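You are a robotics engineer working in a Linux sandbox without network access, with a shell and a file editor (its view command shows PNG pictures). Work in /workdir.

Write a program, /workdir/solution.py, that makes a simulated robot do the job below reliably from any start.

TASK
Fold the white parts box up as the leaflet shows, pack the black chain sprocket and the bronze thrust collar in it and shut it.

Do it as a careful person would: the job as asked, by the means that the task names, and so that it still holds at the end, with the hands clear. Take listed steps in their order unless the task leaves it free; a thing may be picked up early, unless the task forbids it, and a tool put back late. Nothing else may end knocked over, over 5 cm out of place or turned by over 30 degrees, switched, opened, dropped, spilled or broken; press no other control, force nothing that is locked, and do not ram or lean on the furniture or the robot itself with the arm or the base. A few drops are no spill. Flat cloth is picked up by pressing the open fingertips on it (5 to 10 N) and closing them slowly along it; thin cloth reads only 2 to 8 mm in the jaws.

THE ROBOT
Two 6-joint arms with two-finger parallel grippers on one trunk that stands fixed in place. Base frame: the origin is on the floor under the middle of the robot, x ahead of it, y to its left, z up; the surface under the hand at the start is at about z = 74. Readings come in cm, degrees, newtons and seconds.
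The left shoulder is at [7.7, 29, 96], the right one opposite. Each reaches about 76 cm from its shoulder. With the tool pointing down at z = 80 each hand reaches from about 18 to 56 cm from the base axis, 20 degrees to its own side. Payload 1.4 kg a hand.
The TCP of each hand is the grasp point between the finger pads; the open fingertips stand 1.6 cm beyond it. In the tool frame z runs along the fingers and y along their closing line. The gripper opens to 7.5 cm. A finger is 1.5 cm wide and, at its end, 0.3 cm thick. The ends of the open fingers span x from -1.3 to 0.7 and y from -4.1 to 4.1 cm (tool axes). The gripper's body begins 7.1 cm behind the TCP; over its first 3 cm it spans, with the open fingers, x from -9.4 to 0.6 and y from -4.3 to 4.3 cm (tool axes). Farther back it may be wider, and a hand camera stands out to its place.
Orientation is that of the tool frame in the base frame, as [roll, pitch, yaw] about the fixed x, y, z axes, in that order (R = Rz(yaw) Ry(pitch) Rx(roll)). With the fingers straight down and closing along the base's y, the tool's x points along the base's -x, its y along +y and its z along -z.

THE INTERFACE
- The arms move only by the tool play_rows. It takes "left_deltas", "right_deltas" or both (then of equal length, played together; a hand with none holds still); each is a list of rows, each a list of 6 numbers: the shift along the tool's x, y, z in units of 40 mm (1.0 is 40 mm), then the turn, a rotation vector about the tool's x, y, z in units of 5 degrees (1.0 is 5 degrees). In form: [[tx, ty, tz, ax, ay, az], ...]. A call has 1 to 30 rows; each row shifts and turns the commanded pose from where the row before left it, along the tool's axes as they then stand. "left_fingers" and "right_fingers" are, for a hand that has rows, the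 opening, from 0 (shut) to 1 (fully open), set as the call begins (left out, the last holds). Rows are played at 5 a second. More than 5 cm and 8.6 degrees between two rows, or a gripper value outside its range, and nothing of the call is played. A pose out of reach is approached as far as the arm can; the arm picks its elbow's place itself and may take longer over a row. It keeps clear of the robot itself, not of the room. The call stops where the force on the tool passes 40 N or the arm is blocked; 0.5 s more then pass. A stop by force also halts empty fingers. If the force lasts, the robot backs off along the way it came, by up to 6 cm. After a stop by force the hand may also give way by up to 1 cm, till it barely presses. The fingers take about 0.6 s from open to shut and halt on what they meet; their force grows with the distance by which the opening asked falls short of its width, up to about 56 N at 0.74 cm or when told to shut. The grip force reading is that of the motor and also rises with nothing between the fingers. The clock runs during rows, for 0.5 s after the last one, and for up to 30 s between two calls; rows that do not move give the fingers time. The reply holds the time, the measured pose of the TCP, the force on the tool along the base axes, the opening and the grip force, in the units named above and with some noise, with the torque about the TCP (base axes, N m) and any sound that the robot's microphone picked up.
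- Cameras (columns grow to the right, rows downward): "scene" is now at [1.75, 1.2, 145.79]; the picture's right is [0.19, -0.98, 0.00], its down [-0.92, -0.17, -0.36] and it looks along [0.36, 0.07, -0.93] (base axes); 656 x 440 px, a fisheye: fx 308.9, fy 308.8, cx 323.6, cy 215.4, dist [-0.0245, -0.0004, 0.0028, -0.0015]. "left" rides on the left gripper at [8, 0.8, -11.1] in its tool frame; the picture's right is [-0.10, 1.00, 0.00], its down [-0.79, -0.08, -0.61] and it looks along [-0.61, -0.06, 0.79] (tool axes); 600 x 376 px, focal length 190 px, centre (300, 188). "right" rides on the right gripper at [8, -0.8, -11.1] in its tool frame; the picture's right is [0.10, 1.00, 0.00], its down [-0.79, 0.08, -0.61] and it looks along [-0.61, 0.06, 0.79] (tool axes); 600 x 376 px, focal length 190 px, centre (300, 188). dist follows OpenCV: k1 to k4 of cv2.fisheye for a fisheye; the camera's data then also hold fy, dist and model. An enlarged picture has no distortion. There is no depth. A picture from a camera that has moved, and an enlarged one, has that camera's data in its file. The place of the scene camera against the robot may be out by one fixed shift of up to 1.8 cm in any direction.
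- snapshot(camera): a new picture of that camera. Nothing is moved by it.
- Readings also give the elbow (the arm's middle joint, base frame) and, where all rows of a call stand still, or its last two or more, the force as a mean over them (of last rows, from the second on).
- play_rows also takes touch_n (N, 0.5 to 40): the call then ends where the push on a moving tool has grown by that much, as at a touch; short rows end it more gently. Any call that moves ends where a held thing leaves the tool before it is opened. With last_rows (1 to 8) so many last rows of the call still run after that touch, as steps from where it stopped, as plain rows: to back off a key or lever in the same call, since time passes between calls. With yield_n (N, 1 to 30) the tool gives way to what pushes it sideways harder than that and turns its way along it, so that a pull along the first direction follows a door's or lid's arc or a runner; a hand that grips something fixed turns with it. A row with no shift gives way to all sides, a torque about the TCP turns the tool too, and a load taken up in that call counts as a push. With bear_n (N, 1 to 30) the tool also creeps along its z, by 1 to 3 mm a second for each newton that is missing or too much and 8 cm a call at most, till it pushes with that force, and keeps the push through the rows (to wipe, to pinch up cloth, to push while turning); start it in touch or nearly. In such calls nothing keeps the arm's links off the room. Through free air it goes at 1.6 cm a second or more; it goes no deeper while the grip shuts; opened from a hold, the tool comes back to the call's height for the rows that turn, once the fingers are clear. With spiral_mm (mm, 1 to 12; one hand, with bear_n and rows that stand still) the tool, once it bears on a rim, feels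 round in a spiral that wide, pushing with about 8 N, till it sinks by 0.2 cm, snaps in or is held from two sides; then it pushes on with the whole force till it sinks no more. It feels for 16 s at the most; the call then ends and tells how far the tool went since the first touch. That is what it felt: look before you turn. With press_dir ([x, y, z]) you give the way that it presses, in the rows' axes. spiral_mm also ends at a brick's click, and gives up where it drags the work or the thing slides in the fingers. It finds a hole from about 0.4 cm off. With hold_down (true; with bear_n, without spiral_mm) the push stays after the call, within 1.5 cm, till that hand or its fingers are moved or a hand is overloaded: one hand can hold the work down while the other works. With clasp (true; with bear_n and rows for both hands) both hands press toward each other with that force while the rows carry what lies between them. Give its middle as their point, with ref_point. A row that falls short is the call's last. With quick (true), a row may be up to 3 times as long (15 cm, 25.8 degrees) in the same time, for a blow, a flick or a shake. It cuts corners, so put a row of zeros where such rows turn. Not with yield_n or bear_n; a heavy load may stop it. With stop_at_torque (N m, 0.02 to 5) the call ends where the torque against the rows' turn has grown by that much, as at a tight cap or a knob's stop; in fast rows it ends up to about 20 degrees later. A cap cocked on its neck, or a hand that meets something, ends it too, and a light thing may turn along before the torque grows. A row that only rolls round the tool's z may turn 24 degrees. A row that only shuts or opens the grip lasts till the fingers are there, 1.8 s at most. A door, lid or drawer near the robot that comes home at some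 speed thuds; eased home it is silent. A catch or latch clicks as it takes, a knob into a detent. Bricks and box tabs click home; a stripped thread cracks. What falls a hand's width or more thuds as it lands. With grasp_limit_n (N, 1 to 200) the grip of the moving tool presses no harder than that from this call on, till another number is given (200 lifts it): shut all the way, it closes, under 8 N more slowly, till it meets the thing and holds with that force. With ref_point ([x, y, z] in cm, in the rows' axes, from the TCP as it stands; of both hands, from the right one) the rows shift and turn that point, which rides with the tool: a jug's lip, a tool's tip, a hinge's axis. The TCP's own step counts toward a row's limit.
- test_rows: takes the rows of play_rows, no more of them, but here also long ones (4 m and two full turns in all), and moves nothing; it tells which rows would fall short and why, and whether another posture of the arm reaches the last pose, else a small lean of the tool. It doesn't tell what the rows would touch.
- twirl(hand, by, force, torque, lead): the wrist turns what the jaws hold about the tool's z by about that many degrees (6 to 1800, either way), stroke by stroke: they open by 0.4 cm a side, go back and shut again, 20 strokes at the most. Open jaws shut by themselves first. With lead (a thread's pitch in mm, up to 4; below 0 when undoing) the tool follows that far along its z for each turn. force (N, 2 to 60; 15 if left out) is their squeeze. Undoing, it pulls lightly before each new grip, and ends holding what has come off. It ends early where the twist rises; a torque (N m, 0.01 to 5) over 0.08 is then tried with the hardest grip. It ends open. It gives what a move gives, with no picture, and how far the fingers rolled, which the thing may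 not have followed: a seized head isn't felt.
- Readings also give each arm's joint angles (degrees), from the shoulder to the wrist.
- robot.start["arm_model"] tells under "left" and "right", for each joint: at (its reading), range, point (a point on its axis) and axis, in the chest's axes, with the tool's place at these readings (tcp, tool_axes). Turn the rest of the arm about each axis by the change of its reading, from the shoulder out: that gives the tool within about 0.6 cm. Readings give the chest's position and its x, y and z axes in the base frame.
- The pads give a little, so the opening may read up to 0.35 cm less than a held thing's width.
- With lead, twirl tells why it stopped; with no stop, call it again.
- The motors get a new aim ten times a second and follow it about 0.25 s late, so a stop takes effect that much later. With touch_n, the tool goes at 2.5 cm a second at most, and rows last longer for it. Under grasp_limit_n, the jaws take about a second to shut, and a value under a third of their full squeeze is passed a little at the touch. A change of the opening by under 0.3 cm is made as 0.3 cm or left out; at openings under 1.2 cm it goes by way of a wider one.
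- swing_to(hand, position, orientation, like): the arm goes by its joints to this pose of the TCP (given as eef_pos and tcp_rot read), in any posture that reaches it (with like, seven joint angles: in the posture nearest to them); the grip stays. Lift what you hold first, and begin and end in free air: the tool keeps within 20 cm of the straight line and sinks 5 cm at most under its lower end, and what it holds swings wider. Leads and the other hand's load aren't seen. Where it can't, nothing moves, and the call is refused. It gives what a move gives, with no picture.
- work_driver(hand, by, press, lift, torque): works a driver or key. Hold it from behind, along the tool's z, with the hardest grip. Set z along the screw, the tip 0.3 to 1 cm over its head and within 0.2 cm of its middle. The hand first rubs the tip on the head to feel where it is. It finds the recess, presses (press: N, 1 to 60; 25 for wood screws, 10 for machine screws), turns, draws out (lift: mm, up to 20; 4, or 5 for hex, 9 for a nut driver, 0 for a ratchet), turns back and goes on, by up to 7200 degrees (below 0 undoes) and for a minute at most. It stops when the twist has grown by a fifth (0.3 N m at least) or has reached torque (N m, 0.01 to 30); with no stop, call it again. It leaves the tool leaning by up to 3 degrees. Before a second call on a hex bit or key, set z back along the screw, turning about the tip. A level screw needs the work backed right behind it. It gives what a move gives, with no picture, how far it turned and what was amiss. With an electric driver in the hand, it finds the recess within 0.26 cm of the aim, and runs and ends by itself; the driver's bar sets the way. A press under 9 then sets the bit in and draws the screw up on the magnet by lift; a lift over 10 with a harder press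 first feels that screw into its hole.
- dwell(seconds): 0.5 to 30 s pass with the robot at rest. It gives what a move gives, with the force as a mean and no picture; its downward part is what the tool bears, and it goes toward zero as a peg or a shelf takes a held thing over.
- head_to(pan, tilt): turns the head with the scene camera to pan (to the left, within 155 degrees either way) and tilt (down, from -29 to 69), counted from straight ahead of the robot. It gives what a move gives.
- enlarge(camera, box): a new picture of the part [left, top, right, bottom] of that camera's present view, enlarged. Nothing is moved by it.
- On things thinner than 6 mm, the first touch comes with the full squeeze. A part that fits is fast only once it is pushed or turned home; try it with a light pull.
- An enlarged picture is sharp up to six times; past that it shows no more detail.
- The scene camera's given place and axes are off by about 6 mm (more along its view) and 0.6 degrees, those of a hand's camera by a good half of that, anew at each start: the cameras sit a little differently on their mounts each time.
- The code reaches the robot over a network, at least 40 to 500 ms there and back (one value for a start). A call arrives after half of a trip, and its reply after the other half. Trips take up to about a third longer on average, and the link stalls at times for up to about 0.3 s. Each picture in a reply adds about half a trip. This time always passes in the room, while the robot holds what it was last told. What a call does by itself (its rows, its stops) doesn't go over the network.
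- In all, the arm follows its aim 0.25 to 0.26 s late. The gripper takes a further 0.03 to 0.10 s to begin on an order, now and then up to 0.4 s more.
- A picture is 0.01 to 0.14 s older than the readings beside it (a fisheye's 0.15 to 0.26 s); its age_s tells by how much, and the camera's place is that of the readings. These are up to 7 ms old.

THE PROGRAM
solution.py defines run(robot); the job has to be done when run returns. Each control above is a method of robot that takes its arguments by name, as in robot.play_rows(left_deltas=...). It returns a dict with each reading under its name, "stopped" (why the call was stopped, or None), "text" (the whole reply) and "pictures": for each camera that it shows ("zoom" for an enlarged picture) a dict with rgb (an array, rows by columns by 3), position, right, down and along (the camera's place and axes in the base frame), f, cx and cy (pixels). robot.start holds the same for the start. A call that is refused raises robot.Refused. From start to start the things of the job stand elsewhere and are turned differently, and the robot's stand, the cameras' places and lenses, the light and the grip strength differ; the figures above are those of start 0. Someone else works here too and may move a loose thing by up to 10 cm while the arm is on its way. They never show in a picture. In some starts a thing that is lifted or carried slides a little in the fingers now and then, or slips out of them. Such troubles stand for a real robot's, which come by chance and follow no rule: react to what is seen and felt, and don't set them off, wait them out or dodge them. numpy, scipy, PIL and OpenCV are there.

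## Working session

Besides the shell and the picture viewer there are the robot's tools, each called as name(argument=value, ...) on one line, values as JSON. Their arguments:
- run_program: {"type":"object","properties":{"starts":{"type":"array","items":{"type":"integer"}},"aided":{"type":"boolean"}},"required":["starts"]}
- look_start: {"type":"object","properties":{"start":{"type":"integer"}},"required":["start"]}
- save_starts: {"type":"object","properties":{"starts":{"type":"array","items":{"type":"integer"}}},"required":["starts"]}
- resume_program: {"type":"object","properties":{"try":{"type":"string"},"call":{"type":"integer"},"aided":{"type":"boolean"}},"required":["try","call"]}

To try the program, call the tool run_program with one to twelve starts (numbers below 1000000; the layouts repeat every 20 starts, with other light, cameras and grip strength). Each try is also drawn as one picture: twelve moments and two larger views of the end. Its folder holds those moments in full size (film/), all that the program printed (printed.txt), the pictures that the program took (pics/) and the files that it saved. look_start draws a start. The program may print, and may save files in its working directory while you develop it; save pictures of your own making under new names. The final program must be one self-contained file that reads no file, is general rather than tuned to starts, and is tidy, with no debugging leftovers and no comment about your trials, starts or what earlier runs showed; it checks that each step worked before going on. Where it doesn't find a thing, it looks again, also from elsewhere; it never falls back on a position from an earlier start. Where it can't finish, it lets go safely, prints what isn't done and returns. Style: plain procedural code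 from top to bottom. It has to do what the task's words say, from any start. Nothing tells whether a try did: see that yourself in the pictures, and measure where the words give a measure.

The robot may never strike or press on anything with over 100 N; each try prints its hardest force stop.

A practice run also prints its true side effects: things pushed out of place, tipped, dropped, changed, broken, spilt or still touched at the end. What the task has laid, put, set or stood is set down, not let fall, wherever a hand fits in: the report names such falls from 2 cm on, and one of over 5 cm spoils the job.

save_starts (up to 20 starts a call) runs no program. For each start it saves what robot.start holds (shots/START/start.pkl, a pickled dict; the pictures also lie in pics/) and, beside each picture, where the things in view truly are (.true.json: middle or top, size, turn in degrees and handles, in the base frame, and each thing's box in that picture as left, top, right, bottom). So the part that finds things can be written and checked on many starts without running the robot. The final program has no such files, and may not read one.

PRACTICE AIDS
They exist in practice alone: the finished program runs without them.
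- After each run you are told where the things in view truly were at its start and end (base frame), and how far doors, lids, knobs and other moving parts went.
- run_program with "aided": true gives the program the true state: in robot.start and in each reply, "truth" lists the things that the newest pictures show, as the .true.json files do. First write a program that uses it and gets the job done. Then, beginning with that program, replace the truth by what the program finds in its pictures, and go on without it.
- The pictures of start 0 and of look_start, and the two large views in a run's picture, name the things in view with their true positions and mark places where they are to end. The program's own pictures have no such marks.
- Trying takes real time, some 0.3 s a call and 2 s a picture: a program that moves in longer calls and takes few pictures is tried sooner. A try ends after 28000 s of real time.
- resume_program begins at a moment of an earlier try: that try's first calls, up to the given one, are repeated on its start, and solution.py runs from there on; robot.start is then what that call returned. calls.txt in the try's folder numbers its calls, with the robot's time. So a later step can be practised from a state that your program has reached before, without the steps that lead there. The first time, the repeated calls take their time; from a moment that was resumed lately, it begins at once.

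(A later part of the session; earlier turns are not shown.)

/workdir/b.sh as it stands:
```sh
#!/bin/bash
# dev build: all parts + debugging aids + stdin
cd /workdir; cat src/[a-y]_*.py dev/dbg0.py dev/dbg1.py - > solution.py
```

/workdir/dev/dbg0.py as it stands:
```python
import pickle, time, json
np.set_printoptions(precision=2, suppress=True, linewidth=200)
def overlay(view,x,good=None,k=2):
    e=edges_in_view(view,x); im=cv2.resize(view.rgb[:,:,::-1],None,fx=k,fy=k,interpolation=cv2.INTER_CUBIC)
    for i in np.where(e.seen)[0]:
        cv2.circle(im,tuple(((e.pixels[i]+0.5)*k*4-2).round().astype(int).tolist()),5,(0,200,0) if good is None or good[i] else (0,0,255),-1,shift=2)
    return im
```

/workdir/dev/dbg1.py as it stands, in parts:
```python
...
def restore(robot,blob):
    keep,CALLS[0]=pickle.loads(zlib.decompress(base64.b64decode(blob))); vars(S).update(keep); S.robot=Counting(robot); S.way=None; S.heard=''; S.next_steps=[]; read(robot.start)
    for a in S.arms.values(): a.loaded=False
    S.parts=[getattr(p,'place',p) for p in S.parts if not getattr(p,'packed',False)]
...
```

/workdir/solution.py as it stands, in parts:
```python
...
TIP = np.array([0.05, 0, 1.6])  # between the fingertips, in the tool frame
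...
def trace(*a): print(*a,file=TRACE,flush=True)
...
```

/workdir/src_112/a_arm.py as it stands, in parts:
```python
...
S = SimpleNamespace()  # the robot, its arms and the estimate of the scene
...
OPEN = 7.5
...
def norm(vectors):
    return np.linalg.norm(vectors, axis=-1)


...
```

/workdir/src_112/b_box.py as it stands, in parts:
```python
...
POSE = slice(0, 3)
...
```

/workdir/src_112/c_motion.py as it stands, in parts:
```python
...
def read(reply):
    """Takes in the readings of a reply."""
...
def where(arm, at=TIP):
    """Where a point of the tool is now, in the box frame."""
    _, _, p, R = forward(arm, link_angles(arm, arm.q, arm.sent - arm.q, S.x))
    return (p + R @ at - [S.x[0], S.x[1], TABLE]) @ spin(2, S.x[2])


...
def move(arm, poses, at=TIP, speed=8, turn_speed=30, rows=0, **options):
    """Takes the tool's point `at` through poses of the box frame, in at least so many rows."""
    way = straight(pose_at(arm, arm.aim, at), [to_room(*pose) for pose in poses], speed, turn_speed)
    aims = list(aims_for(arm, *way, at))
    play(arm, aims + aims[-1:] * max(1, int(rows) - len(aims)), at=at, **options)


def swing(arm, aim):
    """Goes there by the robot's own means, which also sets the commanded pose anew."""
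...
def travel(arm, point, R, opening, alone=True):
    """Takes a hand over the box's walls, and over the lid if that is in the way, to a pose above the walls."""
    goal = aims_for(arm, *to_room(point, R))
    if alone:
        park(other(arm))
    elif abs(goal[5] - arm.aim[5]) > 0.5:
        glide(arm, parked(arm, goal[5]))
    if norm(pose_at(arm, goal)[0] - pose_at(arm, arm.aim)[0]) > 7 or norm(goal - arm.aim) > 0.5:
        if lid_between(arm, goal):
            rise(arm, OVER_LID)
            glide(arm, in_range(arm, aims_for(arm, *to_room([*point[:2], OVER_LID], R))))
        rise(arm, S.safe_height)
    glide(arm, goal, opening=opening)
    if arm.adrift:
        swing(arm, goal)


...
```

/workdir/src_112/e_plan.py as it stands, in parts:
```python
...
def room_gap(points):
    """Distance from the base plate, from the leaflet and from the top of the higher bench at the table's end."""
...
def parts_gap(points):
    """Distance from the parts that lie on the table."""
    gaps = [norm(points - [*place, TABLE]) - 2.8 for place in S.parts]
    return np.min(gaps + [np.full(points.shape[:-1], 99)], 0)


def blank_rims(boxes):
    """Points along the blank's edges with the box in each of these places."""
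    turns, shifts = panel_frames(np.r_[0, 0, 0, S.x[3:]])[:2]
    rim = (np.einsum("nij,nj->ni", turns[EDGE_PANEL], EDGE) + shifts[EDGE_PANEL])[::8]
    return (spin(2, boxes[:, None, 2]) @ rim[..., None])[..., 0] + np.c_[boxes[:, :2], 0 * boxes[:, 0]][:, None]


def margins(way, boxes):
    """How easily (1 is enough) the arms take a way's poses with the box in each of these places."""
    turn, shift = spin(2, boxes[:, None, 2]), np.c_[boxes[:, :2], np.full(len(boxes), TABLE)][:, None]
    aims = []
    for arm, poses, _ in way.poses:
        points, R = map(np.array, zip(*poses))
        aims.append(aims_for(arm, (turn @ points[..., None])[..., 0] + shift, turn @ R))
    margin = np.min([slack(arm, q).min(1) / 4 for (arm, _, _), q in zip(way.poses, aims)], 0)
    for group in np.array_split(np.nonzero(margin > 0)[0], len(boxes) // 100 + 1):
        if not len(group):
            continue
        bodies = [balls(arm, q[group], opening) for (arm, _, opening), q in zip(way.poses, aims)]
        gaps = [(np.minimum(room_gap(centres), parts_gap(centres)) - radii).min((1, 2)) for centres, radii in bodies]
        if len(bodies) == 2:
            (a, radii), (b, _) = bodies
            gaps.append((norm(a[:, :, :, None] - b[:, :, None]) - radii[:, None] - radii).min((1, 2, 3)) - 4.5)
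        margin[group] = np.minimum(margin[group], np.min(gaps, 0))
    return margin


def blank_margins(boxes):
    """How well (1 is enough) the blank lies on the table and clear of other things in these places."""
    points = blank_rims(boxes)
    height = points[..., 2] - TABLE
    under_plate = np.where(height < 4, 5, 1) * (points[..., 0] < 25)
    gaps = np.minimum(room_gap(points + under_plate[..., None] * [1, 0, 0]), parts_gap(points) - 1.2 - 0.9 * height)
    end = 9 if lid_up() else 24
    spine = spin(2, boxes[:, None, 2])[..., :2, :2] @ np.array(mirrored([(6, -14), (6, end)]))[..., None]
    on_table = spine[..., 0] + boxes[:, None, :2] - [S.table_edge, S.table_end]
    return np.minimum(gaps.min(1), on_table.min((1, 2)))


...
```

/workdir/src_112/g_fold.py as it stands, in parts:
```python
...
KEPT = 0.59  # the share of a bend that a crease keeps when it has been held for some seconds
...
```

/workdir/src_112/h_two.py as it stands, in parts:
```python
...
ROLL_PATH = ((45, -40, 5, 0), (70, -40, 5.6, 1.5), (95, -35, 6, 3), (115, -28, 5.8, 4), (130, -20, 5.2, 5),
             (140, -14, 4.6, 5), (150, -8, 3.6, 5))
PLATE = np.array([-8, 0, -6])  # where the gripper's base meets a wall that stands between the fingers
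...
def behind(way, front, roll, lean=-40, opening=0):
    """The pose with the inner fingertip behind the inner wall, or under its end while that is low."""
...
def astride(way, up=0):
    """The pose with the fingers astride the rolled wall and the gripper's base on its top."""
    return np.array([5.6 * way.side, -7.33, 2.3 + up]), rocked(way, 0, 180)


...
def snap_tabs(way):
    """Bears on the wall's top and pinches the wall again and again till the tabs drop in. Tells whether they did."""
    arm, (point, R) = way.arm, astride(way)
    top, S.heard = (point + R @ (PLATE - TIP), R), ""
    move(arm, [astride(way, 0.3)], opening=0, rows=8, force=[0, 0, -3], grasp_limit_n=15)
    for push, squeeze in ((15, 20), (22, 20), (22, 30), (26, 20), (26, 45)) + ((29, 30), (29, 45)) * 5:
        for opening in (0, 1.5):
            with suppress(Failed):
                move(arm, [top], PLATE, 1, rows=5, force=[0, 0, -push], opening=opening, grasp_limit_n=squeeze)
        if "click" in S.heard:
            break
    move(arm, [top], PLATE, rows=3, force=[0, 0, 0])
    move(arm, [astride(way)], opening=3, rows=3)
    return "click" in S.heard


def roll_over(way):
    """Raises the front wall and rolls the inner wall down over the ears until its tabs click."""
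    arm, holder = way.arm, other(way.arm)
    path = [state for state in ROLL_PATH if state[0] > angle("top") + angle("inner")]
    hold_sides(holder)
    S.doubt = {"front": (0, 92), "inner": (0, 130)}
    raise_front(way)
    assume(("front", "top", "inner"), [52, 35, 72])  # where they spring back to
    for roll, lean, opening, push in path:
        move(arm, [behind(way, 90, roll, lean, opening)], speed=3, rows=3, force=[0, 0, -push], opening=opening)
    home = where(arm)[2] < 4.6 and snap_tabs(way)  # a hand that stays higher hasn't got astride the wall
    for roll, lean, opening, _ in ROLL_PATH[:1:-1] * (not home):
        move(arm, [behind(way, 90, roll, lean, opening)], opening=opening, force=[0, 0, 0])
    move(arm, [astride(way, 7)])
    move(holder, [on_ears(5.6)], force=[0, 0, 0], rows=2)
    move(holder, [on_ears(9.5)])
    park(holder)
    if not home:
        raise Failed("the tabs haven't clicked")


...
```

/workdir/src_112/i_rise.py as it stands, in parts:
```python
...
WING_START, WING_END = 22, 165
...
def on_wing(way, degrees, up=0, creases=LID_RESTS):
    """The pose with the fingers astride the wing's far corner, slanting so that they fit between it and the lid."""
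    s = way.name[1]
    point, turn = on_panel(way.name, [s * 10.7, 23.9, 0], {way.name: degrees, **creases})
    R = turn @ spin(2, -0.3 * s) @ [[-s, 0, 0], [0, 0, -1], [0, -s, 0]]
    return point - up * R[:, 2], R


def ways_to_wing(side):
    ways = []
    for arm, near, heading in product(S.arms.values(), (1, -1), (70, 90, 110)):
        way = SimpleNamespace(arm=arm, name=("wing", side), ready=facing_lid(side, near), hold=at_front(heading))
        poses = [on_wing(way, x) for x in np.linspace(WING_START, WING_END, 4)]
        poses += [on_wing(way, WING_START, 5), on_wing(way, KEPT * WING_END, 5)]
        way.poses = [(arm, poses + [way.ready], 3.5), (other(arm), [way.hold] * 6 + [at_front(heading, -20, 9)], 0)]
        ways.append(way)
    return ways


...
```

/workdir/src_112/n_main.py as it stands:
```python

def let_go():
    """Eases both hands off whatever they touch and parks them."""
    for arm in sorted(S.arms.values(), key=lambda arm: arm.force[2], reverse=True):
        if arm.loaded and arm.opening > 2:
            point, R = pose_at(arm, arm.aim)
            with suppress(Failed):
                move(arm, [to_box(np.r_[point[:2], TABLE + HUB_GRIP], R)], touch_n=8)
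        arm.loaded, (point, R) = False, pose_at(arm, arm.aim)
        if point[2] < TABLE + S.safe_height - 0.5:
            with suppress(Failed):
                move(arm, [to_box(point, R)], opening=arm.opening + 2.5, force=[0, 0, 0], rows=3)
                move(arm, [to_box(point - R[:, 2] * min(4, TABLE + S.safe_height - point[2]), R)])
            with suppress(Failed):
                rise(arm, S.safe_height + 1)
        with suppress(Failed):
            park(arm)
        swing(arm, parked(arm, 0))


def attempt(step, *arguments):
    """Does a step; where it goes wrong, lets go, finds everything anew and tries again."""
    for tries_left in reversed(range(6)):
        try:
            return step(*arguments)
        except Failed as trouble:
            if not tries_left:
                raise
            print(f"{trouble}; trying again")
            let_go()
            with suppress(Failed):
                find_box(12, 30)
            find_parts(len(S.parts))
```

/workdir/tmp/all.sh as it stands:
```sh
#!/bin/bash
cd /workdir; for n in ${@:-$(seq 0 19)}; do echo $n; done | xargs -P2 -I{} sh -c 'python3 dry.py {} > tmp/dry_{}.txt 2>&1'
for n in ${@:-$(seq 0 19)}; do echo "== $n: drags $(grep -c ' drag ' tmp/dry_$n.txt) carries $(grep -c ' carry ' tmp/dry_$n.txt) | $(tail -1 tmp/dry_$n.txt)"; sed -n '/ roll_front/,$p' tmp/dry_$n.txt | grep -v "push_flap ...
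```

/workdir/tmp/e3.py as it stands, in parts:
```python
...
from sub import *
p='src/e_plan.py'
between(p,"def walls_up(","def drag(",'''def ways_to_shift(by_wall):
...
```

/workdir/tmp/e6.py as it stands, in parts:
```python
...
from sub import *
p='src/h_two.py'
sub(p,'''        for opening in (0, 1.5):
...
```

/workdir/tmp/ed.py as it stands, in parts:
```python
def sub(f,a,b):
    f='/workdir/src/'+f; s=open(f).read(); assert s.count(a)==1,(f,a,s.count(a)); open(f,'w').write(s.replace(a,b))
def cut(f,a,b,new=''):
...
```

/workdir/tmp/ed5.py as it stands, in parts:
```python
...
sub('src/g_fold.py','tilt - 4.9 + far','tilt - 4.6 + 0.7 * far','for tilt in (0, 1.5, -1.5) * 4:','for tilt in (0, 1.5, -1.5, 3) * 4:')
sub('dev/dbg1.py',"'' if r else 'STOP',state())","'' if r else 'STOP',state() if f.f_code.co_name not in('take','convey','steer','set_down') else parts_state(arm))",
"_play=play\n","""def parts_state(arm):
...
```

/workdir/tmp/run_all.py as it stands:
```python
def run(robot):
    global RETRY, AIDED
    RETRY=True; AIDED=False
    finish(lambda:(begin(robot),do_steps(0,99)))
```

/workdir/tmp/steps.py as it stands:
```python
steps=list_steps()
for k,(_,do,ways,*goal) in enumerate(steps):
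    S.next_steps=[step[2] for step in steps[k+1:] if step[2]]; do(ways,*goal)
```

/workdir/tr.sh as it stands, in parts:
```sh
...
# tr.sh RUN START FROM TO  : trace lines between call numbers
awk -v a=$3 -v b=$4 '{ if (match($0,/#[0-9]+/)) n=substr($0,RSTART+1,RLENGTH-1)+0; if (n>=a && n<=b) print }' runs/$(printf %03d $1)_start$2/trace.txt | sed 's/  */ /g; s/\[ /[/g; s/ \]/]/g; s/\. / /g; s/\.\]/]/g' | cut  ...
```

```bash
cd /workdir; cat tmp/ed.py; cat > tmp/e1.py <<'E'
exec(open('/workdir/tmp/ed.py').read())
def rep(f,a,b):
    p='/workdir/src/'+f; s=open(p).read(); assert s.count(a)==1,(f,a,s.count(a)); open(p,'w').write(s.replace(a,b))
rep('c_motion.py','''    if arm.adrift:
        swing(arm, goal)''','''    if arm.adrift or norm(where(arm) - point) > 2.5:
        swing(arm, goal)''')
rep('e_plan.py','''def blank_rims(boxes):''','''def body_gap(arm, centres, radii):
    """How far an arm's spheres stay from the room and the parts, and those of its hand from its own shoulder."""
    shoulder = norm(np.maximum(centres - arm.base, [-99, -99, 0])) - np.where(radii < 3.5, 9, -9)
    return (np.min([room_gap(centres), parts_gap(centres), shoulder], 0) - radii).min((1, 2))


def blank_rims(boxes):''')
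rep('e_plan.py','''        gaps = [(np.minimum(room_gap(centres), parts_gap(centres)) - radii).min((1, 2)) for centres, radii in bodies]
''','''        gaps = [body_gap(arm, *body) for (arm, _, _), body in zip(way.poses, bodies)]
''')
rep('e_plan.py','''    return np.minimum(gaps.min(1), on_table.min((1, 2)))''','''    barred = [norm((boxes - place) * [1, 1, 20]) - 3 for place in S.barred]
    return np.min([gaps.min(1), on_table.min((1, 2))] + barred, 0)''')
rep('n_main.py','''    for tries_left in reversed(range(6)):
''','''    S.barred = []  # places of the box where a hand hasn't got to its work
    for tries_left in reversed(range(6)):
''')
rep('n_main.py','''            let_go()
            with''','''            if "can't get there" in str(trouble) and tries_left < 5:
                S.barred.append(S.x[POSE].copy())
            let_go()
            with''')
rep('i_rise.py','''        poses = [on_wing(way, x) for x in np.linspace(WING_START, WING_END, 4)]
        poses += [on_wing(way, WING_START, 5), on_wing(way, KEPT * WING_END, 5)]
        way.poses = [(arm, poses + [way.ready], 3.5),''','''        poses = [on_wing(way, WING_START, up, {"back": 38, "lid": 11}) for up in (0, 5)]
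        poses += [on_wing(way, x) for x in np.linspace(70, WING_END, 3)] + [on_wing(way, KEPT * WING_END, 5)]
        way.poses = [(arm, poses + [way.ready], 4.5),''')
rep('h_two.py','''    for push, squeeze in ((15, 20), (22, 20), (22, 30), (26, 20), (26, 45)) + ((29, 30), (29, 45)) * 5:
        for opening in (0, 1.5):
            with suppress(Failed):
                move(arm, [top], PLATE, 1, rows=5, force=[0, 0, -push], opening=opening, grasp_limit_n=squeeze)
''','''    for push, squeeze in ((15, 20), (22, 20), (22, 30), (26, 20), (26, 45)) + ((3, 55), (29, 30), (29, 45)) * 5:
        for opening, force in ((0, push), (1.5, max(push, 15))):  # tabs that bear on the floor slide only unloaded
            with suppress(Failed):
                move(arm, [top], PLATE, 1, rows=5, force=[0, 0, -force], opening=opening, grasp_limit_n=squeeze)
''')
rep('h_two.py','''def roll_over(way):''','''def unroll(way):
    """Lets the wall spring back. It would stay wedged in the fingers unless they open all the way."""
    for roll, lean, opening, _ in ROLL_PATH[:1:-1]:
        move(way.arm, [behind(way, 90, roll, lean, opening)], opening=opening, force=[0, 0, 0])
    point, R = behind(way, 65, roll, lean, OPEN)
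    move(way.arm, [(point, R)], opening=OPEN, rows=4)
    move(way.arm, [(point - 6 * R[:, 2], R)], speed=4)


def roll_over(way):''')
rep('h_two.py','''    for roll, lean, opening, _ in ROLL_PATH[:1:-1] * (not home):
        move(arm, [behind(way, 90, roll, lean, opening)], opening=opening, force=[0, 0, 0])
    move(arm, [astride(way, 7)])
''','''    if home:
        move(arm, [astride(way, 7)])
    else:
        unroll(way)
''')
E
python3 tmp/e1.py; grep -n "barred" dry.py dev/*.py | head; cat dry.py | head -70
```

```text
def sub(f,a,b):
    f='/workdir/src/'+f; s=open(f).read(); assert s.count(a)==1,(f,a,s.count(a)); open(f,'w').write(s.replace(a,b))
def cut(f,a,b,new=''):
    f='/workdir/src/'+f; s=open(f).read(); i=s.index(a); j=s.index(b,i); open(f,'w').write(s[:i]+new+s[j:])
# offline dry run: usage dry.py START [steps-expression]; ideal robot, no vision
import sys,json,pickle,glob,time,traceback
src=''.join(open(f).read() for f in sorted(glob.glob('src/[a-y]_*.py'))); exec(compile(src,'SRC','exec'))
np.set_printoptions(precision=1,suppress=True,linewidth=200)
n=int(sys.argv[1]); st=pickle.load(open(f'shots/{n}/start.pkl','rb')); T={}
for c in ['scene','left','right']:
    for t in json.load(open(f'shots/{n}/pics/000_{c}.true.json'))['things']: T[t['name']]=t
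LAY=[(39,14.9,6),(43.1,10.2,0),(40.1,18.2,12),(38.8,12.5,9),(31.2,20.8,-15),(38.7,28.8,0),(39.1,4.6,0),(43.4,20.4,14),(30,4,19),(32.4,17.6,30),(40.4,20.8,7),(28.4,18.3,-17),(40.9,16.2,-27),(39.6,19.6,-4),(32.9,12.2,-37),(31.9,14.1,25),(41.6,17.3,23),(30.7,15.1,-17),(28.8,29.9,-160),(33.8,5.4,-4)]
S.arms={h:make_arm(st,h) for h in HANDS}; read(dict(st,stopped=None)); x,y,a=LAY[n]; start_estimate(x,y,np.radians(a)); S.safe_height=8; S.next_steps=[]
try: R=json.load(open('tmp/room.json'))[str(n)]
except Exception: R=dict(edge=min(25,x-8),foot=[{0:65,8:48,6:51}.get(n,57),25],yaw=-90,parts=[T[k]['centre'][:2] for k in ('black chain sprocket','bronze thrust collar') if k in T])
S.table_edge=R['edge']; S.table_end=R['end']; S.leaflet=SimpleNamespace(foot=np.array([*R['foot'],TABLE]),axes=spin(2,np.radians(R['yaw']+90))@spin(1,np.radians(15))@spin(2,-np.pi/2),half_width=22)
S.parts=[np.array(p) for p in R['parts']]
CLOCK=[0,0]; LAST=[None]
def panel_gap(c,r):
    turns,shifts=panel_frames(S.x)[:2]; out={}
    for k,nm in enumerate(NAMES):
        if abs(turns[k][2,2])>.99 and shifts[k][2]<TABLE+.5 and turns[k][2,2]>0: continue
        p=(c-shifts[k])@turns[k]; o=np.array(PANELS[nm][3]); s=np.roll(o,-1,0)-o; w=s[:,::-1]*[1,-1]/norm(s)[:,None]
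        b=np.maximum((p[...,:2]@w.T-(o*w).sum(1)).max(-1),0); out[nm]=(np.hypot(b,p[...,2])-r-.15).min()
    return out
def play(arm,aims,opening=None,force=None,at=TIP,**o):
    if opening is not None: arm.opening=max(opening,.2)
    S.heard='click'
    if opening==0 and o.get('grasp_limit_n')==12: arm.opening=6.7
    Q=np.array(aims); Qt=Q+sag(arm,Q); c,r=balls(arm,Qt,arm.opening); c2,r2=balls(other(arm),other(arm).aim,other(arm).opening)
    w=[(norm(c[:,:,None]-c2)-r[:,None]-r2).min(),(room_gap(c)-r).min(),slack(arm,Q).min(),(c[:,2:,2]-r[2:]).min()-TABLE]
    f=sys._getframe(1)
    while f.f_code.co_name in('move','glide','<listcomp>','pin','touch_down','travel','rise','park'): f=f.f_back
    mine=f.f_locals.get('way',f.f_locals.get('work')); nm=getattr(mine,'name',None)
    skip=[k for k in NAMES if nm in lineage(k) or k in lineage(nm)[:3]*(nm in('inner','lid','flap','back'))] if nm and mine.arm is arm else []
    hit={k:round(float(g),1) for k,g in panel_gap(c,r).items() if g<0 and k not in skip and f.f_code.co_name not in('drag','carry')}
    hit={k:g for k,g in hit.items() if not (f.f_code.co_name in('roll_over','snap_tabs') and k[0]=='ear' and k[2]<0)}
    if w[0]<4.5 or w[1]<.7 or w[2]<1 or w[3]<0 or hit: print('  TIGHT',f.f_code.co_name,f.f_lineno-f.f_code.co_firstlineno,arm.hand[0],'arms/room/joint/table',np.round(w,1),hit)
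    arm.aim=arm.sent=arm.q=Q[-1]; CLOCK[0]+=0.2*len(Q)+0.8*(1+(len(Q)-1)//30); CLOCK[1]+=1; return True
def look(arm): CLOCK[0]+=.6; S.doubt={}
S.doubt={}; S.way=None
def picture(c): return None
def find_discs(v,xs,ys): return [np.array([xs.mean(),ys.mean()])]
def see(*a,**k): return True
def parts_inside(v): return [np.array([-2.9,0,0])]*(2-len(S.parts))*int(lid_slope()<80)
def fit_fingertips(v): pass
def convey(arm,poses,**o): arm.opening=2.8; move(arm,poses,**o)
def wrap(name):
    f=globals()[name]
    def g(*a,**k):
        t=time.time(); r=f(*a,**k)
        if name in('drag','carry'): print(' ',name,a[0].arm.hand[0],'to',S.x[:2],np.degrees(S.x[2]).round())
        elif name=='station': LAST[0]=r; CLOCK[0]+=time.time()-t
        else: print(f'{CLOCK[0]:.0f}s {CLOCK[1]}',name,getattr(a[0][0],'name','') if a else '',LAST[0] and LAST[0].arm.hand[0],f'cpu {time.time()-t:.1f}')
        return r
    globals()[name]=g
for k in "drag carry station fold_flap fold_ear roll_front raise_back fold_wing bend_flap pack shut_lid".split():
    if k in globals(): wrap(k)
_pick_up=pick_up
def pick_up(work,tilt):
    _pick_up(work,tilt); S.x[SLOT[work.name]]=np.radians(20)
def watch_lid(way,**r):
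    return lid_slope()+(20 if getattr(S,'tucked',0) and lid_slope()<158 else 0)
_push_flap=push_flap
def push_flap(*a): _push_flap(*a); S.tucked=1
_prise=prise
def prise(work,most):
    a=angle(work.name); _prise(work,most)
    S.x[SLOT[work.name]]=np.radians(18 if work.name in('inner','flap') else 24 if a<5 else 62 if most<120 else 70)
def why(ways,box):
    box=np.array([[box[0],box[1],np.radians(box[2])]]); turn,shift=spin(2,box[0,2]),np.r_[box[0,:2],TABLE]
    for way in sorted(ways,key=lambda w:-margins(w,box)[0])[:4]:
        out=[]; B=[]
        for arm,poses,op in way.poses:
```

```bash
cd /workdir; for s in 169 159 154 150 152; do echo "== $s"; grep -B4 "PRINT.*\(in the fingers\|left the tool\)" runs/112_start$s/trace.txt | sed 's/  */ /g; s/est \[\[.*\]\]//' | cut -c1-190; done
```

```text
== 169
 >> stopped in row 2 (right hand): the held thing left the tool; the commanded pose is now the measured one
#39 take:20 r [ 14.5 -33.7 -0.1] d [ 1.2 -0.1 0.8] F [ 1. -1. 6.] op 0.00 g 39 tip [60.9 -3.6 74.5]  bla[60.7, -4.6, 74.8]t0 bro[49.8, -3.9, 74.8]t0
#39 take:20 r [ 14.5 -33.7 -0.1] d [ 1.2 -0.1 0.8] F [ 1. -1. 6.] op 0.00 g 39 tip [60.9 -3.6 74.5]  bla[60.7, -4.6, 74.8]t0 bro[49.8, -3.9, 74.8]t0
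#40 convey:4 r [ 14.5 -33.7 1.6] d [ 0.3 -0. 0.4] F [-4. 1. 0.] op 0.00 g 39 tip [60.2 -3.9 76. ]  bla[59.8, -4.9, 74.8]t0 bro[49.8, -3.9, 74.8]t0
PRINT #40 the part isn't in the fingers; trying again
--
#491 take:18 r [ -0.9 -19.4 0.5] d [-0.4 -0.2 -0.1] F [ 0. -1. 5.] op 3.60 g 0 tip [ 35.7 -26.9 74.2]  bla[32.6, -21.7, 74.8]t0 bro[51.4, -18.9, 74.8]t0
#492 take:20 r [ -0.9 -19.4 0.5] d [-0.3 -0.3 -0.2] F [ 1. -0. 6.] op 0.00 g 40 tip [ 35.8 -26.9 74.2]  bla[32.6, -21.7, 74.8]t0 bro[51.4, -18.9, 74.8]t0
#493 take:20 r [ -0.9 -19.4 0.5] d [-0.3 -0.3 -0.2] F [ 1. -0. 6.] op 0.00 g 40 tip [ 35.8 -26.9 74.2]  bla[32.6, -21.7, 74.8]t0 bro[51.4, -18.9, 74.8]t0
#494 convey:4 r [ -0.9 -19.4 2.2] d [-0.1 -0.2 -0.2] F [-0. -1. -4.] op 0.00 g 40 tip [ 36.1 -26.8 76. ]  bla[32.6, -21.7, 74.8]t0 bro[51.4, -18.9, 74.8]t0
PRINT #494 the part isn't in the fingers; trying again
== 159
#61 take:18 r [ 28.7 -17.1 0.1] d [-0.4 -0.1 0.1] F [0. 2. 8.] op 3.60 g 0 tip [ 62.3 -14.7 74. ]  bla[54.6, -16.5, 74.8]t0 bro[49.5, -31.2, 74.8]t0
#62 take:20 r [ 28.7 -17.1 0.1] d [-0.2 -0.6 0. ] F [-3. 0. 8.] op 0.00 g 2 tip [ 62.5 -15.1 73.9]  bla[54.6, -16.5, 74.8]t0 bro[49.5, -31.2, 74.8]t0
#63 take:20 r [ 28.7 -17.1 0.1] d [-0.2 -0.6 0. ] F [-2. -1. 7.] op 0.00 g 2 tip [ 62.5 -15.1 73.9]  bla[54.6, -16.5, 74.8]t0 bro[49.5, -31.2, 74.8]t0
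#64 convey:4 r [ 28.7 -17.1 1.8] d [-0. -0.6 -0.9] F [ 0. -0. -3.] op 0.00 g 0 tip [ 62.8 -15. 74.9]  bla[54.6, -16.5, 74.8]t0 bro[49.5, -31.2, 74.8]t0
PRINT #64 the part isn't in the fingers; trying again
== 154
#558 take:20 r [-16.4 -31.7 1. ] d [ 0.1 -0.1 0. ] F [ 2. -2. 8.] op 0.00 g 40 tip [ 29.1 -32.7 74.9]  bla[27.7, -31.8, 74.8]t0 bro[50.8, -25.2, 74.8]t0
#558 take:20 r [-16.4 -31.7 1. ] d [ 0.1 -0.1 0. ] F [ 2. -2. 8.] op 0.00 g 40 tip [ 29.1 -32.7 74.9]  bla[27.7, -31.8, 74.8]t0 bro[50.8, -25.2, 74.8]t0
#559 take:20 r [-16.4 -31.7 1. ] d [ 0.1 -0.1 0. ] F [ 2. -2. 9.] op 0.00 g 40 tip [ 29.1 -32.7 74.9]  bla[27.7, -31.8, 74.8]t0 bro[50.8, -25.2, 74.8]t0
#560 convey:4 r [-16.4 -31.7 2.2] d [-0. 0.2 -0.1] F [-0. -1. -3.] op 0.00 g 40 tip [ 29.1 -32.5 76.1]  bla[27.7, -31.8, 74.8]t0 bro[50.8, -25.2, 74.8]t0
PRINT #560 the part isn't in the fingers; trying again
== 150
#488 take:20 r [-25.7 -27.2 0.5] d [-0.2 0. 0. ] F [ 1. -2. 10.] op 3.07 g 48 tip [ 30.4 -32.3 74.5]  bla[38.7, 1.6, 75.1]t0 bro[31.3, -32.7, 74.8]t0
#489 convey:4 r [-25.7 -27.2 2.2] d [-0.3 -0. -0.3] F [-1. -1. -5.] op 3.07 g 49 tip [ 30.4 -32.3 76. ]  bla[38.7, 1.6, 75.1]t0 bro[31.4, -32.7, 76.2]t0
 >> stopped in row 3 (right hand): the held thing left the tool; the commanded pose is now the measured one
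#490 convey:4 r [-25.9 -27.6 8. ] d [0. 0. 0.] F [ 1. 1. -2.] op 0.00 g 39 STOP tip [ 30.6 -32.7 82. ]  bla[38.7, 1.6, 75.1]t0 bro[32.4, -32.8, 74.8]t0
PRINT #490 the right hand stopped short: stopped in row 3 (right hand): the held thing left the tool; the commanded pose is now the measured one; trying again
== 152
#61 convey:4 r [ 7.8 -23.1 2.2] d [-0.1 -0.5 -0.7] F [ 0. -0. -4.] op 2.69 g 47 tip [36.5 -8.5 75.6]  bla[37.2, -8.1, 75.7]t1 bro[40.5, -32.4, 74.8]t0
#62 convey:4 r [ 7.8 -23.1 2.7] d [-0. -0.5 -0.6] F [ 0. 0. -4.] op 2.69 g 47 tip [36.5 -8.5 76.2]  bla[37.3, -8.1, 76.2]t1 bro[40.5, -32.4, 74.8]t0
 >> stopped in row 5 (right hand): the held thing left the tool; the commanded pose is now the measured one
#63 convey:4 r [ 9.9 -34.8 2.4] d [0. 0. 0.] F [-0. -0. -0.] op 0.00 g 43 STOP tip [ 33.2 -19.4 76.4]  bla[35.5, -12.7, 74.8]t0 bro[40.5, -32.4, 74.8]t0
PRINT #63 the right hand stopped short: stopped in row 5 (right hand): the held thing left the tool; the commanded pose is now the measured one; trying again
```

```bash
cd /workdir; python3 - <<'E'
exec(open('/workdir/tmp/ed.py').read())
s=open('dry.py').read().replace("S.doubt={}; S.way=None","S.doubt={}; S.way=None; S.barred=[]",1); open('dry.py','w').write(s)
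s=open('dev/dbg1.py').read().replace("S.way=None; S.heard=''","S.way=None; S.barred=[]; S.heard=''",1); open('dev/dbg1.py','w').write(s)
E
time tmp/all.sh 2>&1 | cut -c1-520
```

```text
== 0: drags 0 carries 3 | 933s 410 shut_lid lid l cpu 0.1
roll_front r;fold_flap flap l;raise_back lid l; carry r to [44. 3.] 30.0;fold_wing ('wing', 1) l;fold_wing ('wing', -1) l; carry r to [44. -3.] 14.0;bend_flap lid l;pack r;shut_lid lid l;

== 1: drags 1 carries 3 | 950s 417 shut_lid lid l cpu 0.1
roll_front r;fold_flap flap l;raise_back lid l; carry r to [41. 0.] 24.0;fold_wing ('wing', 1) l;fold_wing ('wing', -1) l; carry r to [41. 0.] 8.0;bend_flap lid l;pack r;shut_lid lid l;

== 2: drags 0 carries 3 | 926s 407 shut_lid lid l cpu 0.1
roll_front r;fold_flap flap l;raise_back lid l; carry r to [42.5 3. ] 28.0;fold_wing ('wing', 1) l;fold_wing ('wing', -1) l; carry r to [44. -3.] 12.0;bend_flap lid l;pack r;shut_lid lid l;

== 3: drags 1 carries 3 | 946s 416 shut_lid lid l cpu 0.1
roll_front r;fold_flap flap l;raise_back lid l; carry r to [42.5 3. ] 33.0;fold_wing ('wing', 1) l;fold_wing ('wing', -1) l; carry r to [42.5 -3. ] 9.0;bend_flap lid l;pack r;shut_lid lid l;

== 4: drags 1 carries 5 | 961s 424 shut_lid lid l cpu 1.2
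roll_front r;fold_flap flap l; carry l to [39.5 6. ] 1.0;raise_back lid l; carry l to [32. -6.] 9.0;fold_wing ('wing', 1) l; carry r to [33.5 -6. ] 1.0;fold_wing ('wing', -1) l;bend_flap lid l;pack r; carry r to [36.5 -6. ] -7.0;shut_lid lid l;

== 5: drags 0 carries 4 | 948s 413 shut_lid lid l cpu 0.1
roll_front r;fold_flap flap l; carry l to [38. 6.] 0.0;raise_back lid l; carry r to [ 33.5 -12. ] 8.0;fold_wing ('wing', 1) l; carry r to [36.5 -6. ] 0.0;fold_wing ('wing', -1) l;bend_flap lid l;pack r;shut_lid lid l;

== 6: drags 1 carries 4 | 959s 422 shut_lid lid l cpu 0.1
roll_front r;fold_flap flap l;raise_back lid l; carry r to [41. 0.] 24.0;fold_wing ('wing', 1) l;fold_wing ('wing', -1) l; carry r to [41. 0.] 8.0;bend_flap lid l;pack r;shut_lid lid l;

== 7: drags 1 carries 3 | 946s 416 shut_lid lid l cpu 0.1
roll_front r;fold_flap flap l;raise_back lid l; carry r to [44. 3.] 30.0;fold_wing ('wing', 1) l;fold_wing ('wing', -1) l; carry r to [44. -3.] 14.0;bend_flap lid l;pack r;shut_lid lid l;

== 8: drags 1 carries 3 | 936s 415 shut_lid lid l cpu 0.1
roll_front r;fold_flap flap l;raise_back lid l; carry r to [33.5 -9. ] 11.0;fold_wing ('wing', 1) l; carry r to [ 35. -12.] -5.0;fold_wing ('wing', -1) l;bend_flap lid l;pack r; TIGHT turn_lid 5 l [12.7 0.7 48. 5. ] {}; TIGHT press_home 7 l [12.7 0.7 69.5 5.8] {}; TIGHT press_home 8 l [12.8 0.7 68.4 6.1] {};shut_lid lid l;

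== 9: drags 1 carries 5 | 956s 424 shut_lid lid l cpu 1.3
roll_front r;fold_flap flap l; carry l to [38. 6.] -2.0;raise_back lid l; carry l to [33.5 -6. ] 14.0;fold_wing ('wing', 1) l; carry r to [33.5 -9. ] -2.0;fold_wing ('wing', -1) l;bend_flap lid l;pack r; carry r to [38. -9.] -2.0;shut_lid lid l;

== 10: drags 0 carries 4 | 926s 408 shut_lid lid l cpu 0.1
roll_front r;fold_flap flap l; carry l to [38. 6.] -1.0;raise_back lid l; carry r to [44. 6.] 31.0;fold_wing ('wing', 1) l;fold_wing ('wing', -1) l;bend_flap lid l; carry r to [45.5 -3. ] 15.0;pack r;shut_lid lid l;

== 11: drags 1 carries 3 | 947s 414 shut_lid lid l cpu 0.1
roll_front r;fold_flap flap l;raise_back lid l; carry r to [44. 3.] 31.0;fold_wing ('wing', 1) l;fold_wing ('wing', -1) l; carry r to [41. 0.] 7.0;bend_flap lid l;pack r;shut_lid lid l;

== 12: drags 0 carries 4 | 945s 415 shut_lid lid l cpu 0.1
roll_front r;fold_flap flap l;raise_back lid l; carry r to [44. 3.] 29.0;fold_wing ('wing', 1) l;fold_wing ('wing', -1) l; carry r to [44. -3.] 13.0;bend_flap lid l;pack r;shut_lid lid l;

== 13: drags 0 carries 3 | 934s 407 shut_lid lid l cpu 0.1
roll_front r;fold_flap flap l;raise_back lid l; carry r to [42.5 3. ] 28.0;fold_wing ('wing', 1) l;fold_wing ('wing', -1) l; carry r to [44. -3.] 12.0;bend_flap lid l;pack r;shut_lid lid l;

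== 14: drags 1 carries 3 | 935s 409 shut_lid lid l cpu 0.1
roll_front r;fold_flap flap l;raise_back lid l; carry r to [44. 3.] 27.0;fold_wing ('wing', 1) l;fold_wing ('wing', -1) l;bend_flap lid l; carry r to [42.5 0. ] 11.0;pack r;shut_lid lid l;

== 15: drags 1 carries 4 | 955s 420 shut_lid lid l cpu 0.1
roll_front r;fold_flap flap l; carry l to [39.5 6. ] 1.0;raise_back lid l; carry r to [42.5 3. ] 33.0;fold_wing ('wing', 1) l;fold_wing ('wing', -1) l; carry r to [42.5 -3. ] 9.0;bend_flap lid l;pack r;shut_lid lid l;

== 16: drags 1 carries 4 | 953s 420 shut_lid lid l cpu 0.1
roll_front r;fold_flap flap l; carry l to [38. 6.] -1.0;raise_back lid l; carry r to [41. 0.] 23.0;fold_wing ('wing', 1) l;fold_wing ('wing', -1) l; carry r to [41. 0.] 7.0;bend_flap lid l;pack r;shut_lid lid l;

== 17: drags 1 carries 3 | 953s 417 shut_lid lid l cpu 0.1
roll_front r;fold_flap flap l;raise_back lid l; carry r to [44. 3.] 31.0;fold_wing ('wing', 1) l;fold_wing ('wing', -1) l; carry r to [41. 0.] 7.0;bend_flap lid l;pack r;shut_lid lid l;

== 18: drags 1 carries 8 | 1030s 452 shut_lid lid r cpu 1.1
roll_front l; carry l to [36.5 15. ] -160.0;fold_flap flap r; carry l to [32. 21.] -168.0;raise_back lid r; carry l to [38. 12.] -192.0; TIGHT turn_wing 3 r [41.5 8.2 0.6 17.4] {};fold_wing ('wing', -1) r;fold_wing ('wing', 1) r; carry l to [38. 9.] -184.0;bend_flap lid r; carry l to [36.5 0. ] -224.0;pack r; carry l to [44. 0.] -192.0;shut_lid lid r;

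== 19: drags 1 carries 3 | 950s 417 shut_lid lid l cpu 0.1
roll_front r;fold_flap flap l;raise_back lid l; carry r to [42.5 3. ] 28.0;fold_wing ('wing', 1) l;fold_wing ('wing', -1) l; carry r to [44. -3.] 12.0;bend_flap lid l;pack r;shut_lid lid l;

real	0m51.579s
user	1m35.992s
sys	0m3.895s
```

```bash
cd /workdir; cp -r src src_113; cat > tmp/run_force.py <<'E'
_snap=snap_tabs
def snap_tabs(way):
    if FORCE and not hasattr(S,'forced'):
        S.forced=True; trace('FORCED ABORT')
        arm,(point,R)=way.arm,astride(way); top=(point+R@(PLATE-TIP),R); S.heard=''
        move(arm,[astride(way,0.3)],opening=0,rows=8,force=[0,0,-3],grasp_limit_n=15)
        move(arm,[top],PLATE,rows=12,force=[0,0,0]); move(arm,[astride(way)],opening=3,rows=3)
        return 'click' in S.heard
    return _snap(way)
_survey=survey
def survey(view):
    global FORCE
    FORCE=np.degrees(S.x[2])%360>8 and np.degrees(S.x[2])%360<60; _survey(view)
E
cat tmp/run_force.py tmp/run_all.py | ./b.sh; python3 -c "import ast;ast.parse(open('solution.py').read())"
```

```text
(no output)
```

run_program(starts=[157,154,165,168,143,146,147,151,153,155,156,160], aided=true)

```text
start 157: the program ran to its end; ended at 1225 s after 610 calls; force stops 2, the hardest at 40 N; side effects: none; picture: runs/113_start157/film.png
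truly, at the start (base frame, cm): white parts box middle [30.7, 15.1, 74.1], turned -17.0 degrees; black chain sprocket middle [26.0, -8.8, 74.8], turned 90.0 degrees; white parts box inside top [30.8, 15.3, 74.3], turned -17.0 degrees; bronze thrust collar middle [57.7, -8.1, 74.8], turned 108.0 degrees; white parts box front wall middle [27.6, 5.2, 74.1], turned to -0.0 degrees (shut 90.0, open 0.0); white parts box right side middle [40.7, 12.0, 74.1], turned to -0.0 degrees (shut 90.0, open 0.0); white parts box left side middle [20.8, 18.2, 74.1], turned to -0.0 degrees (shut 90.0, open 0.0); white parts box back wall middle [33.9, 25.0, 74.1], turned to -0.0 degrees (shut 90.0, open 0.0); white parts box wall top middle [26.7, 2.2, 74.1], turned to -0.0 degrees (shut 90.0, open 0.0); white parts box right front ear middle [37.6, 2.2, 74.1], turned to -0.0 degrees (shut 90.0, open 0.0); white parts box left front ear middle [17.7, 8.4, 74.1], turned to -0.0 degrees (shut 90.0, open 0.0); white parts box right back ear middle [43.8, 21.8, 74.1], turned to 0.0 degrees (shut 90.0, open 0.0); white parts box inner wall middle [25.8, -0.7, 74.1], turned to -0.0 degrees (shut 90.0, open 0.0); white parts box left back ear middle [23.9, 28.0, 74.1], turned to 0.0 degrees (shut 90.0, open 0.0); white parts box lid middle [36.9, 34.5, 74.1], turned to 0.0 degrees (shut 90.0, open 0.0); white parts box right lid wing middle [45.8, 32.0, 74.1], turned to 0.0 degrees (shut 90.0, open 0.0)
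truly, at the end (base frame, cm): white parts box middle [47.3, -2.5, 74.1], turned 17.0 degrees; black chain sprocket middle [44.7, -3.3, 75.1], turned 30.0 degrees; white parts box inside top [47.3, -2.4, 74.3], turned 17.0 degrees; bronze thrust collar middle [49.5, 0.0, 75.1], turned 24.0 degrees; white parts box wall top middle [49.5, -9.6, 79.7], turned to 79.0 degrees (shut 90.0, open 0.0); white parts box left side middle [40.0, -4.8, 76.9], turned to 89.6 degrees (shut 90.0, open 0.0); white parts box left lid wing middle [40.4, -4.2, 77.3], turned to 92.7 degrees (shut 90.0, open 0.0); white parts box front wall middle [49.6, -9.9, 76.9], turned to 89.6 degrees (shut 90.0, open 0.0); white parts box inner wall middle [49.4, -9.2, 77.1], turned to 100.1 degrees (shut 90.0, open 0.0); white parts box lid flap middle [49.2, -8.8, 76.9], turned to 85.7 degrees (shut 90.0, open 0.0); white parts box left back ear middle [40.7, 3.1, 76.9], turned to 89.5 degrees (shut 90.0, open 0.0); white parts box back wall middle [45.1, 4.9, 76.9], turned to 87.8 degrees (shut 90.0, open 0.0); white parts box lid middle [47.1, -1.8, 79.4], turned to 94.1 degrees (shut 90.0, open 0.0); white parts box right back ear middle [49.7, 5.9, 76.9], turned to 89.5 degrees (shut 90.0, open 0.0)
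truly, parts that move: white parts box front wall turns from 90 (shut) to 0 (open) degrees: -0 at the start, -0.2 to 90.5 on the way, 89.6 at the end; white parts box right side turns from 90 (shut) to 0 (open) degrees: -0 at the start, -0 to 134 on the way, 90 at the end; white parts box left side turns from 90 (shut) to 0 (open) degrees: -0 at the start, -0 to 128.4 on the way, 89.6 at the end; white parts box back wall turns from 90 (shut) to 0 (open) degrees: -0 at the start, -0.9 to 90.5 on the way, 87.8 at the end; white parts box wall top turns from 90 (shut) to 0 (open) degrees: -0 at the start, -0.3 to 80.2 on the way, 79 at the end; white parts box right front ear turns from 90 (shut) to 0 (open) degrees: -0 at the start, -0 to 140.6 on the way, 89.6 at the end; white parts box left front ear turns from 90 (shut) to 0 (open) degrees: -0 at the start, -0 to 146.2 on the way, 89.6 at the end; white parts box right back ear turns from 90 (shut) to 0 (open) degrees: 0 at the start, 0 to 151.2 on the way, 89.5 at the end
1225 #610 end front=90 top=79 inner=100 back=88 lid=94 flap=86 s-=90 w-=93 e-+=90 e++=90 B[47.3, -2.5, 74.1],17,0
real 1172

start 154: the program ran to its end; ended at 1125 s after 565 calls; force stops 0; side effects: none; picture: runs/113_start154/film.png
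truly, at the start (base frame, cm): white parts box middle [32.9, 12.2, 74.1], turned -37.0 degrees; black chain sprocket middle [24.3, -14.6, 74.8], turned -173.0 degrees; white parts box inside top [33.0, 12.3, 74.3], turned -37.0 degrees; bronze thrust collar middle [48.2, -5.2, 74.8], turned 149.0 degrees; white parts box back wall middle [39.1, 20.5, 74.1], turned to -0.0 degrees (shut 90.0, open 0.0); white parts box left back ear middle [30.8, 26.7, 74.1], turned to 0.0 degrees (shut 90.0, open 0.0); white parts box left side middle [24.5, 18.5, 74.1], turned to -0.0 degrees (shut 90.0, open 0.0); white parts box lid middle [45.1, 28.4, 74.1], turned to 0.0 degrees (shut 90.0, open 0.0); white parts box right back ear middle [47.3, 14.1, 74.1], turned to 0.0 degrees (shut 90.0, open 0.0); white parts box right side middle [41.2, 5.9, 74.1], turned to -0.0 degrees (shut 90.0, open 0.0); white parts box left lid wing middle [37.9, 34.3, 74.1], turned to 0.0 degrees (shut 90.0, open 0.0); white parts box front wall middle [26.6, 3.9, 74.1], turned to -0.0 degrees (shut 90.0, open 0.0); white parts box left front ear middle [18.4, 10.3, 74.1], turned to -0.0 degrees (shut 90.0, open 0.0); white parts box right lid wing middle [52.7, 23.0, 74.1], turned to 0.0 degrees (shut 90.0, open 0.0); white parts box wall top middle [24.7, 1.4, 74.1], turned to -0.0 degrees (shut 90.0, open 0.0); white parts box right front ear middle [34.9, -2.3, 74.1], turned to -0.0 degrees (shut 90.0, open 0.0)
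truly, at the end (base frame, cm): white parts box middle [35.3, -11.4, 74.1], turned -5.0 degrees; black chain sprocket middle [32.6, -11.8, 75.1], turned -130.0 degrees; white parts box inside top [35.3, -11.3, 74.3], turned -5.0 degrees; bronze thrust collar middle [38.2, -14.7, 75.1], turned -156.0 degrees; white parts box wall top middle [34.7, -18.8, 79.7], turned to 89.1 degrees (shut 90.0, open 0.0); white parts box front wall middle [34.6, -19.1, 76.9], turned to 89.5 degrees (shut 90.0, open 0.0); white parts box inner wall middle [34.7, -18.4, 76.9], turned to 90.1 degrees (shut 90.0, open 0.0); white parts box lid flap middle [34.7, -17.9, 76.7], turned to 85.0 degrees (shut 90.0, open 0.0); white parts box lid middle [35.4, -10.7, 79.3], turned to 94.8 degrees (shut 90.0, open 0.0); white parts box left side middle [27.7, -10.8, 76.9], turned to 90.8 degrees (shut 90.0, open 0.0); white parts box left lid wing middle [28.2, -10.3, 77.2], turned to 91.7 degrees (shut 90.0, open 0.0); white parts box right lid wing middle [42.5, -11.6, 77.2], turned to 91.4 degrees (shut 90.0, open 0.0); white parts box right side middle [42.9, -12.1, 76.9], turned to 90.3 degrees (shut 90.0, open 0.0); white parts box left back ear middle [31.3, -3.7, 76.9], turned to 89.5 degrees (shut 90.0, open 0.0); white parts box back wall middle [36.0, -3.7, 76.9], turned to 87.9 degrees (shut 90.0, open 0.0); white parts box right back ear middle [40.6, -4.5, 76.9], turned to 89.5 degrees (shut 90.0, open 0.0)
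truly, parts that move: white parts box back wall turns from 90 (shut) to 0 (open) degrees: -0 at the start, -5.2 to 90.5 on the way, 87.9 at the end; white parts box left back ear turns from 90 (shut) to 0 (open) degrees: 0 at the start, 0 to 150.7 on the way, 89.5 at the end; white parts box left side turns from 90 (shut) to 0 (open) degrees: -0 at the start, -0 to 133.3 on the way, 90.8 at the end; white parts box lid turns from 90 (shut) to 0 (open) degrees: 0 at the start, -0.3 to 94.8 on the way, 94.8 at the end; white parts box right back ear turns from 90 (shut) to 0 (open) degrees: 0 at the start, 0 to 148.2 on the way, 89.5 at the end; white parts box right side turns from 90 (shut) to 0 (open) degrees: -0 at the start, -0 to 130.8 on the way, 90.3 at the end; white parts box left lid wing turns from 90 (shut) to 0 (open) degrees: 0 at the start, 0 to 156.5 on the way, 91.7 at the end; white parts box front wall turns from 90 (shut) to 0 (open) degrees: -0 at the start, -0.2 to 90.5 on the way, 89.5 at the end
1125 #565 end front=90 top=89 inner=90 back=88 lid=95 flap=85 s-=91 w-=92 e-+=90 s+=90 w+=91 e++=90 B[35.3, -11.4, 74.1],-5,0
real 1081

start 165: the program ran to its end; ended at 1508 s after 781 calls; force stops 1, the hardest at 40 N; side effects: none; picture: runs/113_start165/film.png
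truly, at the start (base frame, cm): white parts box middle [38.7, 28.8, 74.1], turned 0.0 degrees; black chain sprocket middle [41.0, 1.5, 74.8], turned -163.0 degrees; white parts box inside top [38.7, 29.0, 74.3], turned 0.0 degrees; bronze thrust collar middle [30.7, -0.3, 74.8], turned 179.0 degrees; white parts box left side middle [28.3, 28.9, 74.1], turned to -0.0 degrees (shut 90.0, open 0.0); white parts box left front ear middle [28.3, 18.6, 74.1], turned to -0.0 degrees (shut 90.0, open 0.0); white parts box front wall middle [38.7, 18.4, 74.1], turned to -0.0 degrees (shut 90.0, open 0.0); white parts box left back ear middle [28.3, 39.1, 74.1], turned to 0.0 degrees (shut 90.0, open 0.0); white parts box wall top middle [38.7, 15.3, 74.1], turned to -0.0 degrees (shut 90.0, open 0.0); white parts box back wall middle [38.7, 39.3, 74.1], turned to -0.0 degrees (shut 90.0, open 0.0); white parts box inner wall middle [38.6, 12.3, 74.1], turned to -0.0 degrees (shut 90.0, open 0.0); white parts box right side middle [49.1, 28.8, 74.1], turned to -0.0 degrees (shut 90.0, open 0.0); white parts box right front ear middle [49.1, 18.6, 74.1], turned to -0.0 degrees (shut 90.0, open 0.0); white parts box right back ear middle [49.1, 39.1, 74.1], turned to 0.0 degrees (shut 90.0, open 0.0); white parts box left lid wing middle [29.4, 49.5, 74.1], turned to 0.0 degrees (shut 90.0, open 0.0); white parts box lid middle [38.7, 49.2, 74.1], turned to 0.0 degrees (shut 90.0, open 0.0)
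truly, at the end (base frame, cm): white parts box middle [39.4, 2.9, 74.1], turned 5.0 degrees; black chain sprocket middle [37.0, 2.2, 75.1], turned -117.0 degrees; white parts box inside top [39.4, 3.1, 74.3], turned 5.0 degrees; bronze thrust collar middle [42.8, 0.5, 75.1], turned -157.0 degrees; white parts box left back ear middle [34.0, 9.8, 76.9], turned to 89.5 degrees (shut 90.0, open 0.0); white parts box back wall middle [38.7, 10.6, 76.9], turned to 87.7 degrees (shut 90.0, open 0.0); white parts box right back ear middle [43.4, 10.6, 76.8], turned to 89.5 degrees (shut 90.0, open 0.0); white parts box wall top middle [40.1, -4.4, 79.6], turned to 90.8 degrees (shut 90.0, open 0.0); white parts box front wall middle [40.1, -4.8, 76.9], turned to 89.5 degrees (shut 90.0, open 0.0); white parts box lid middle [39.3, 3.6, 79.6], turned to 93.0 degrees (shut 90.0, open 0.0); white parts box inner wall middle [40.0, -4.1, 76.9], turned to 88.5 degrees (shut 90.0, open 0.0); white parts box left lid wing middle [32.3, 2.7, 77.5], turned to 93.1 degrees (shut 90.0, open 0.0); white parts box lid flap middle [40.0, -3.6, 77.2], turned to 86.8 degrees (shut 90.0, open 0.0); white parts box left side middle [31.8, 2.2, 76.9], turned to 89.4 degrees (shut 90.0, open 0.0); white parts box right lid wing middle [46.4, 3.9, 77.5], turned to 93.1 degrees (shut 90.0, open 0.0); box leaflet middle [69.4, 34.3, 87.3], turned -91.0 degrees
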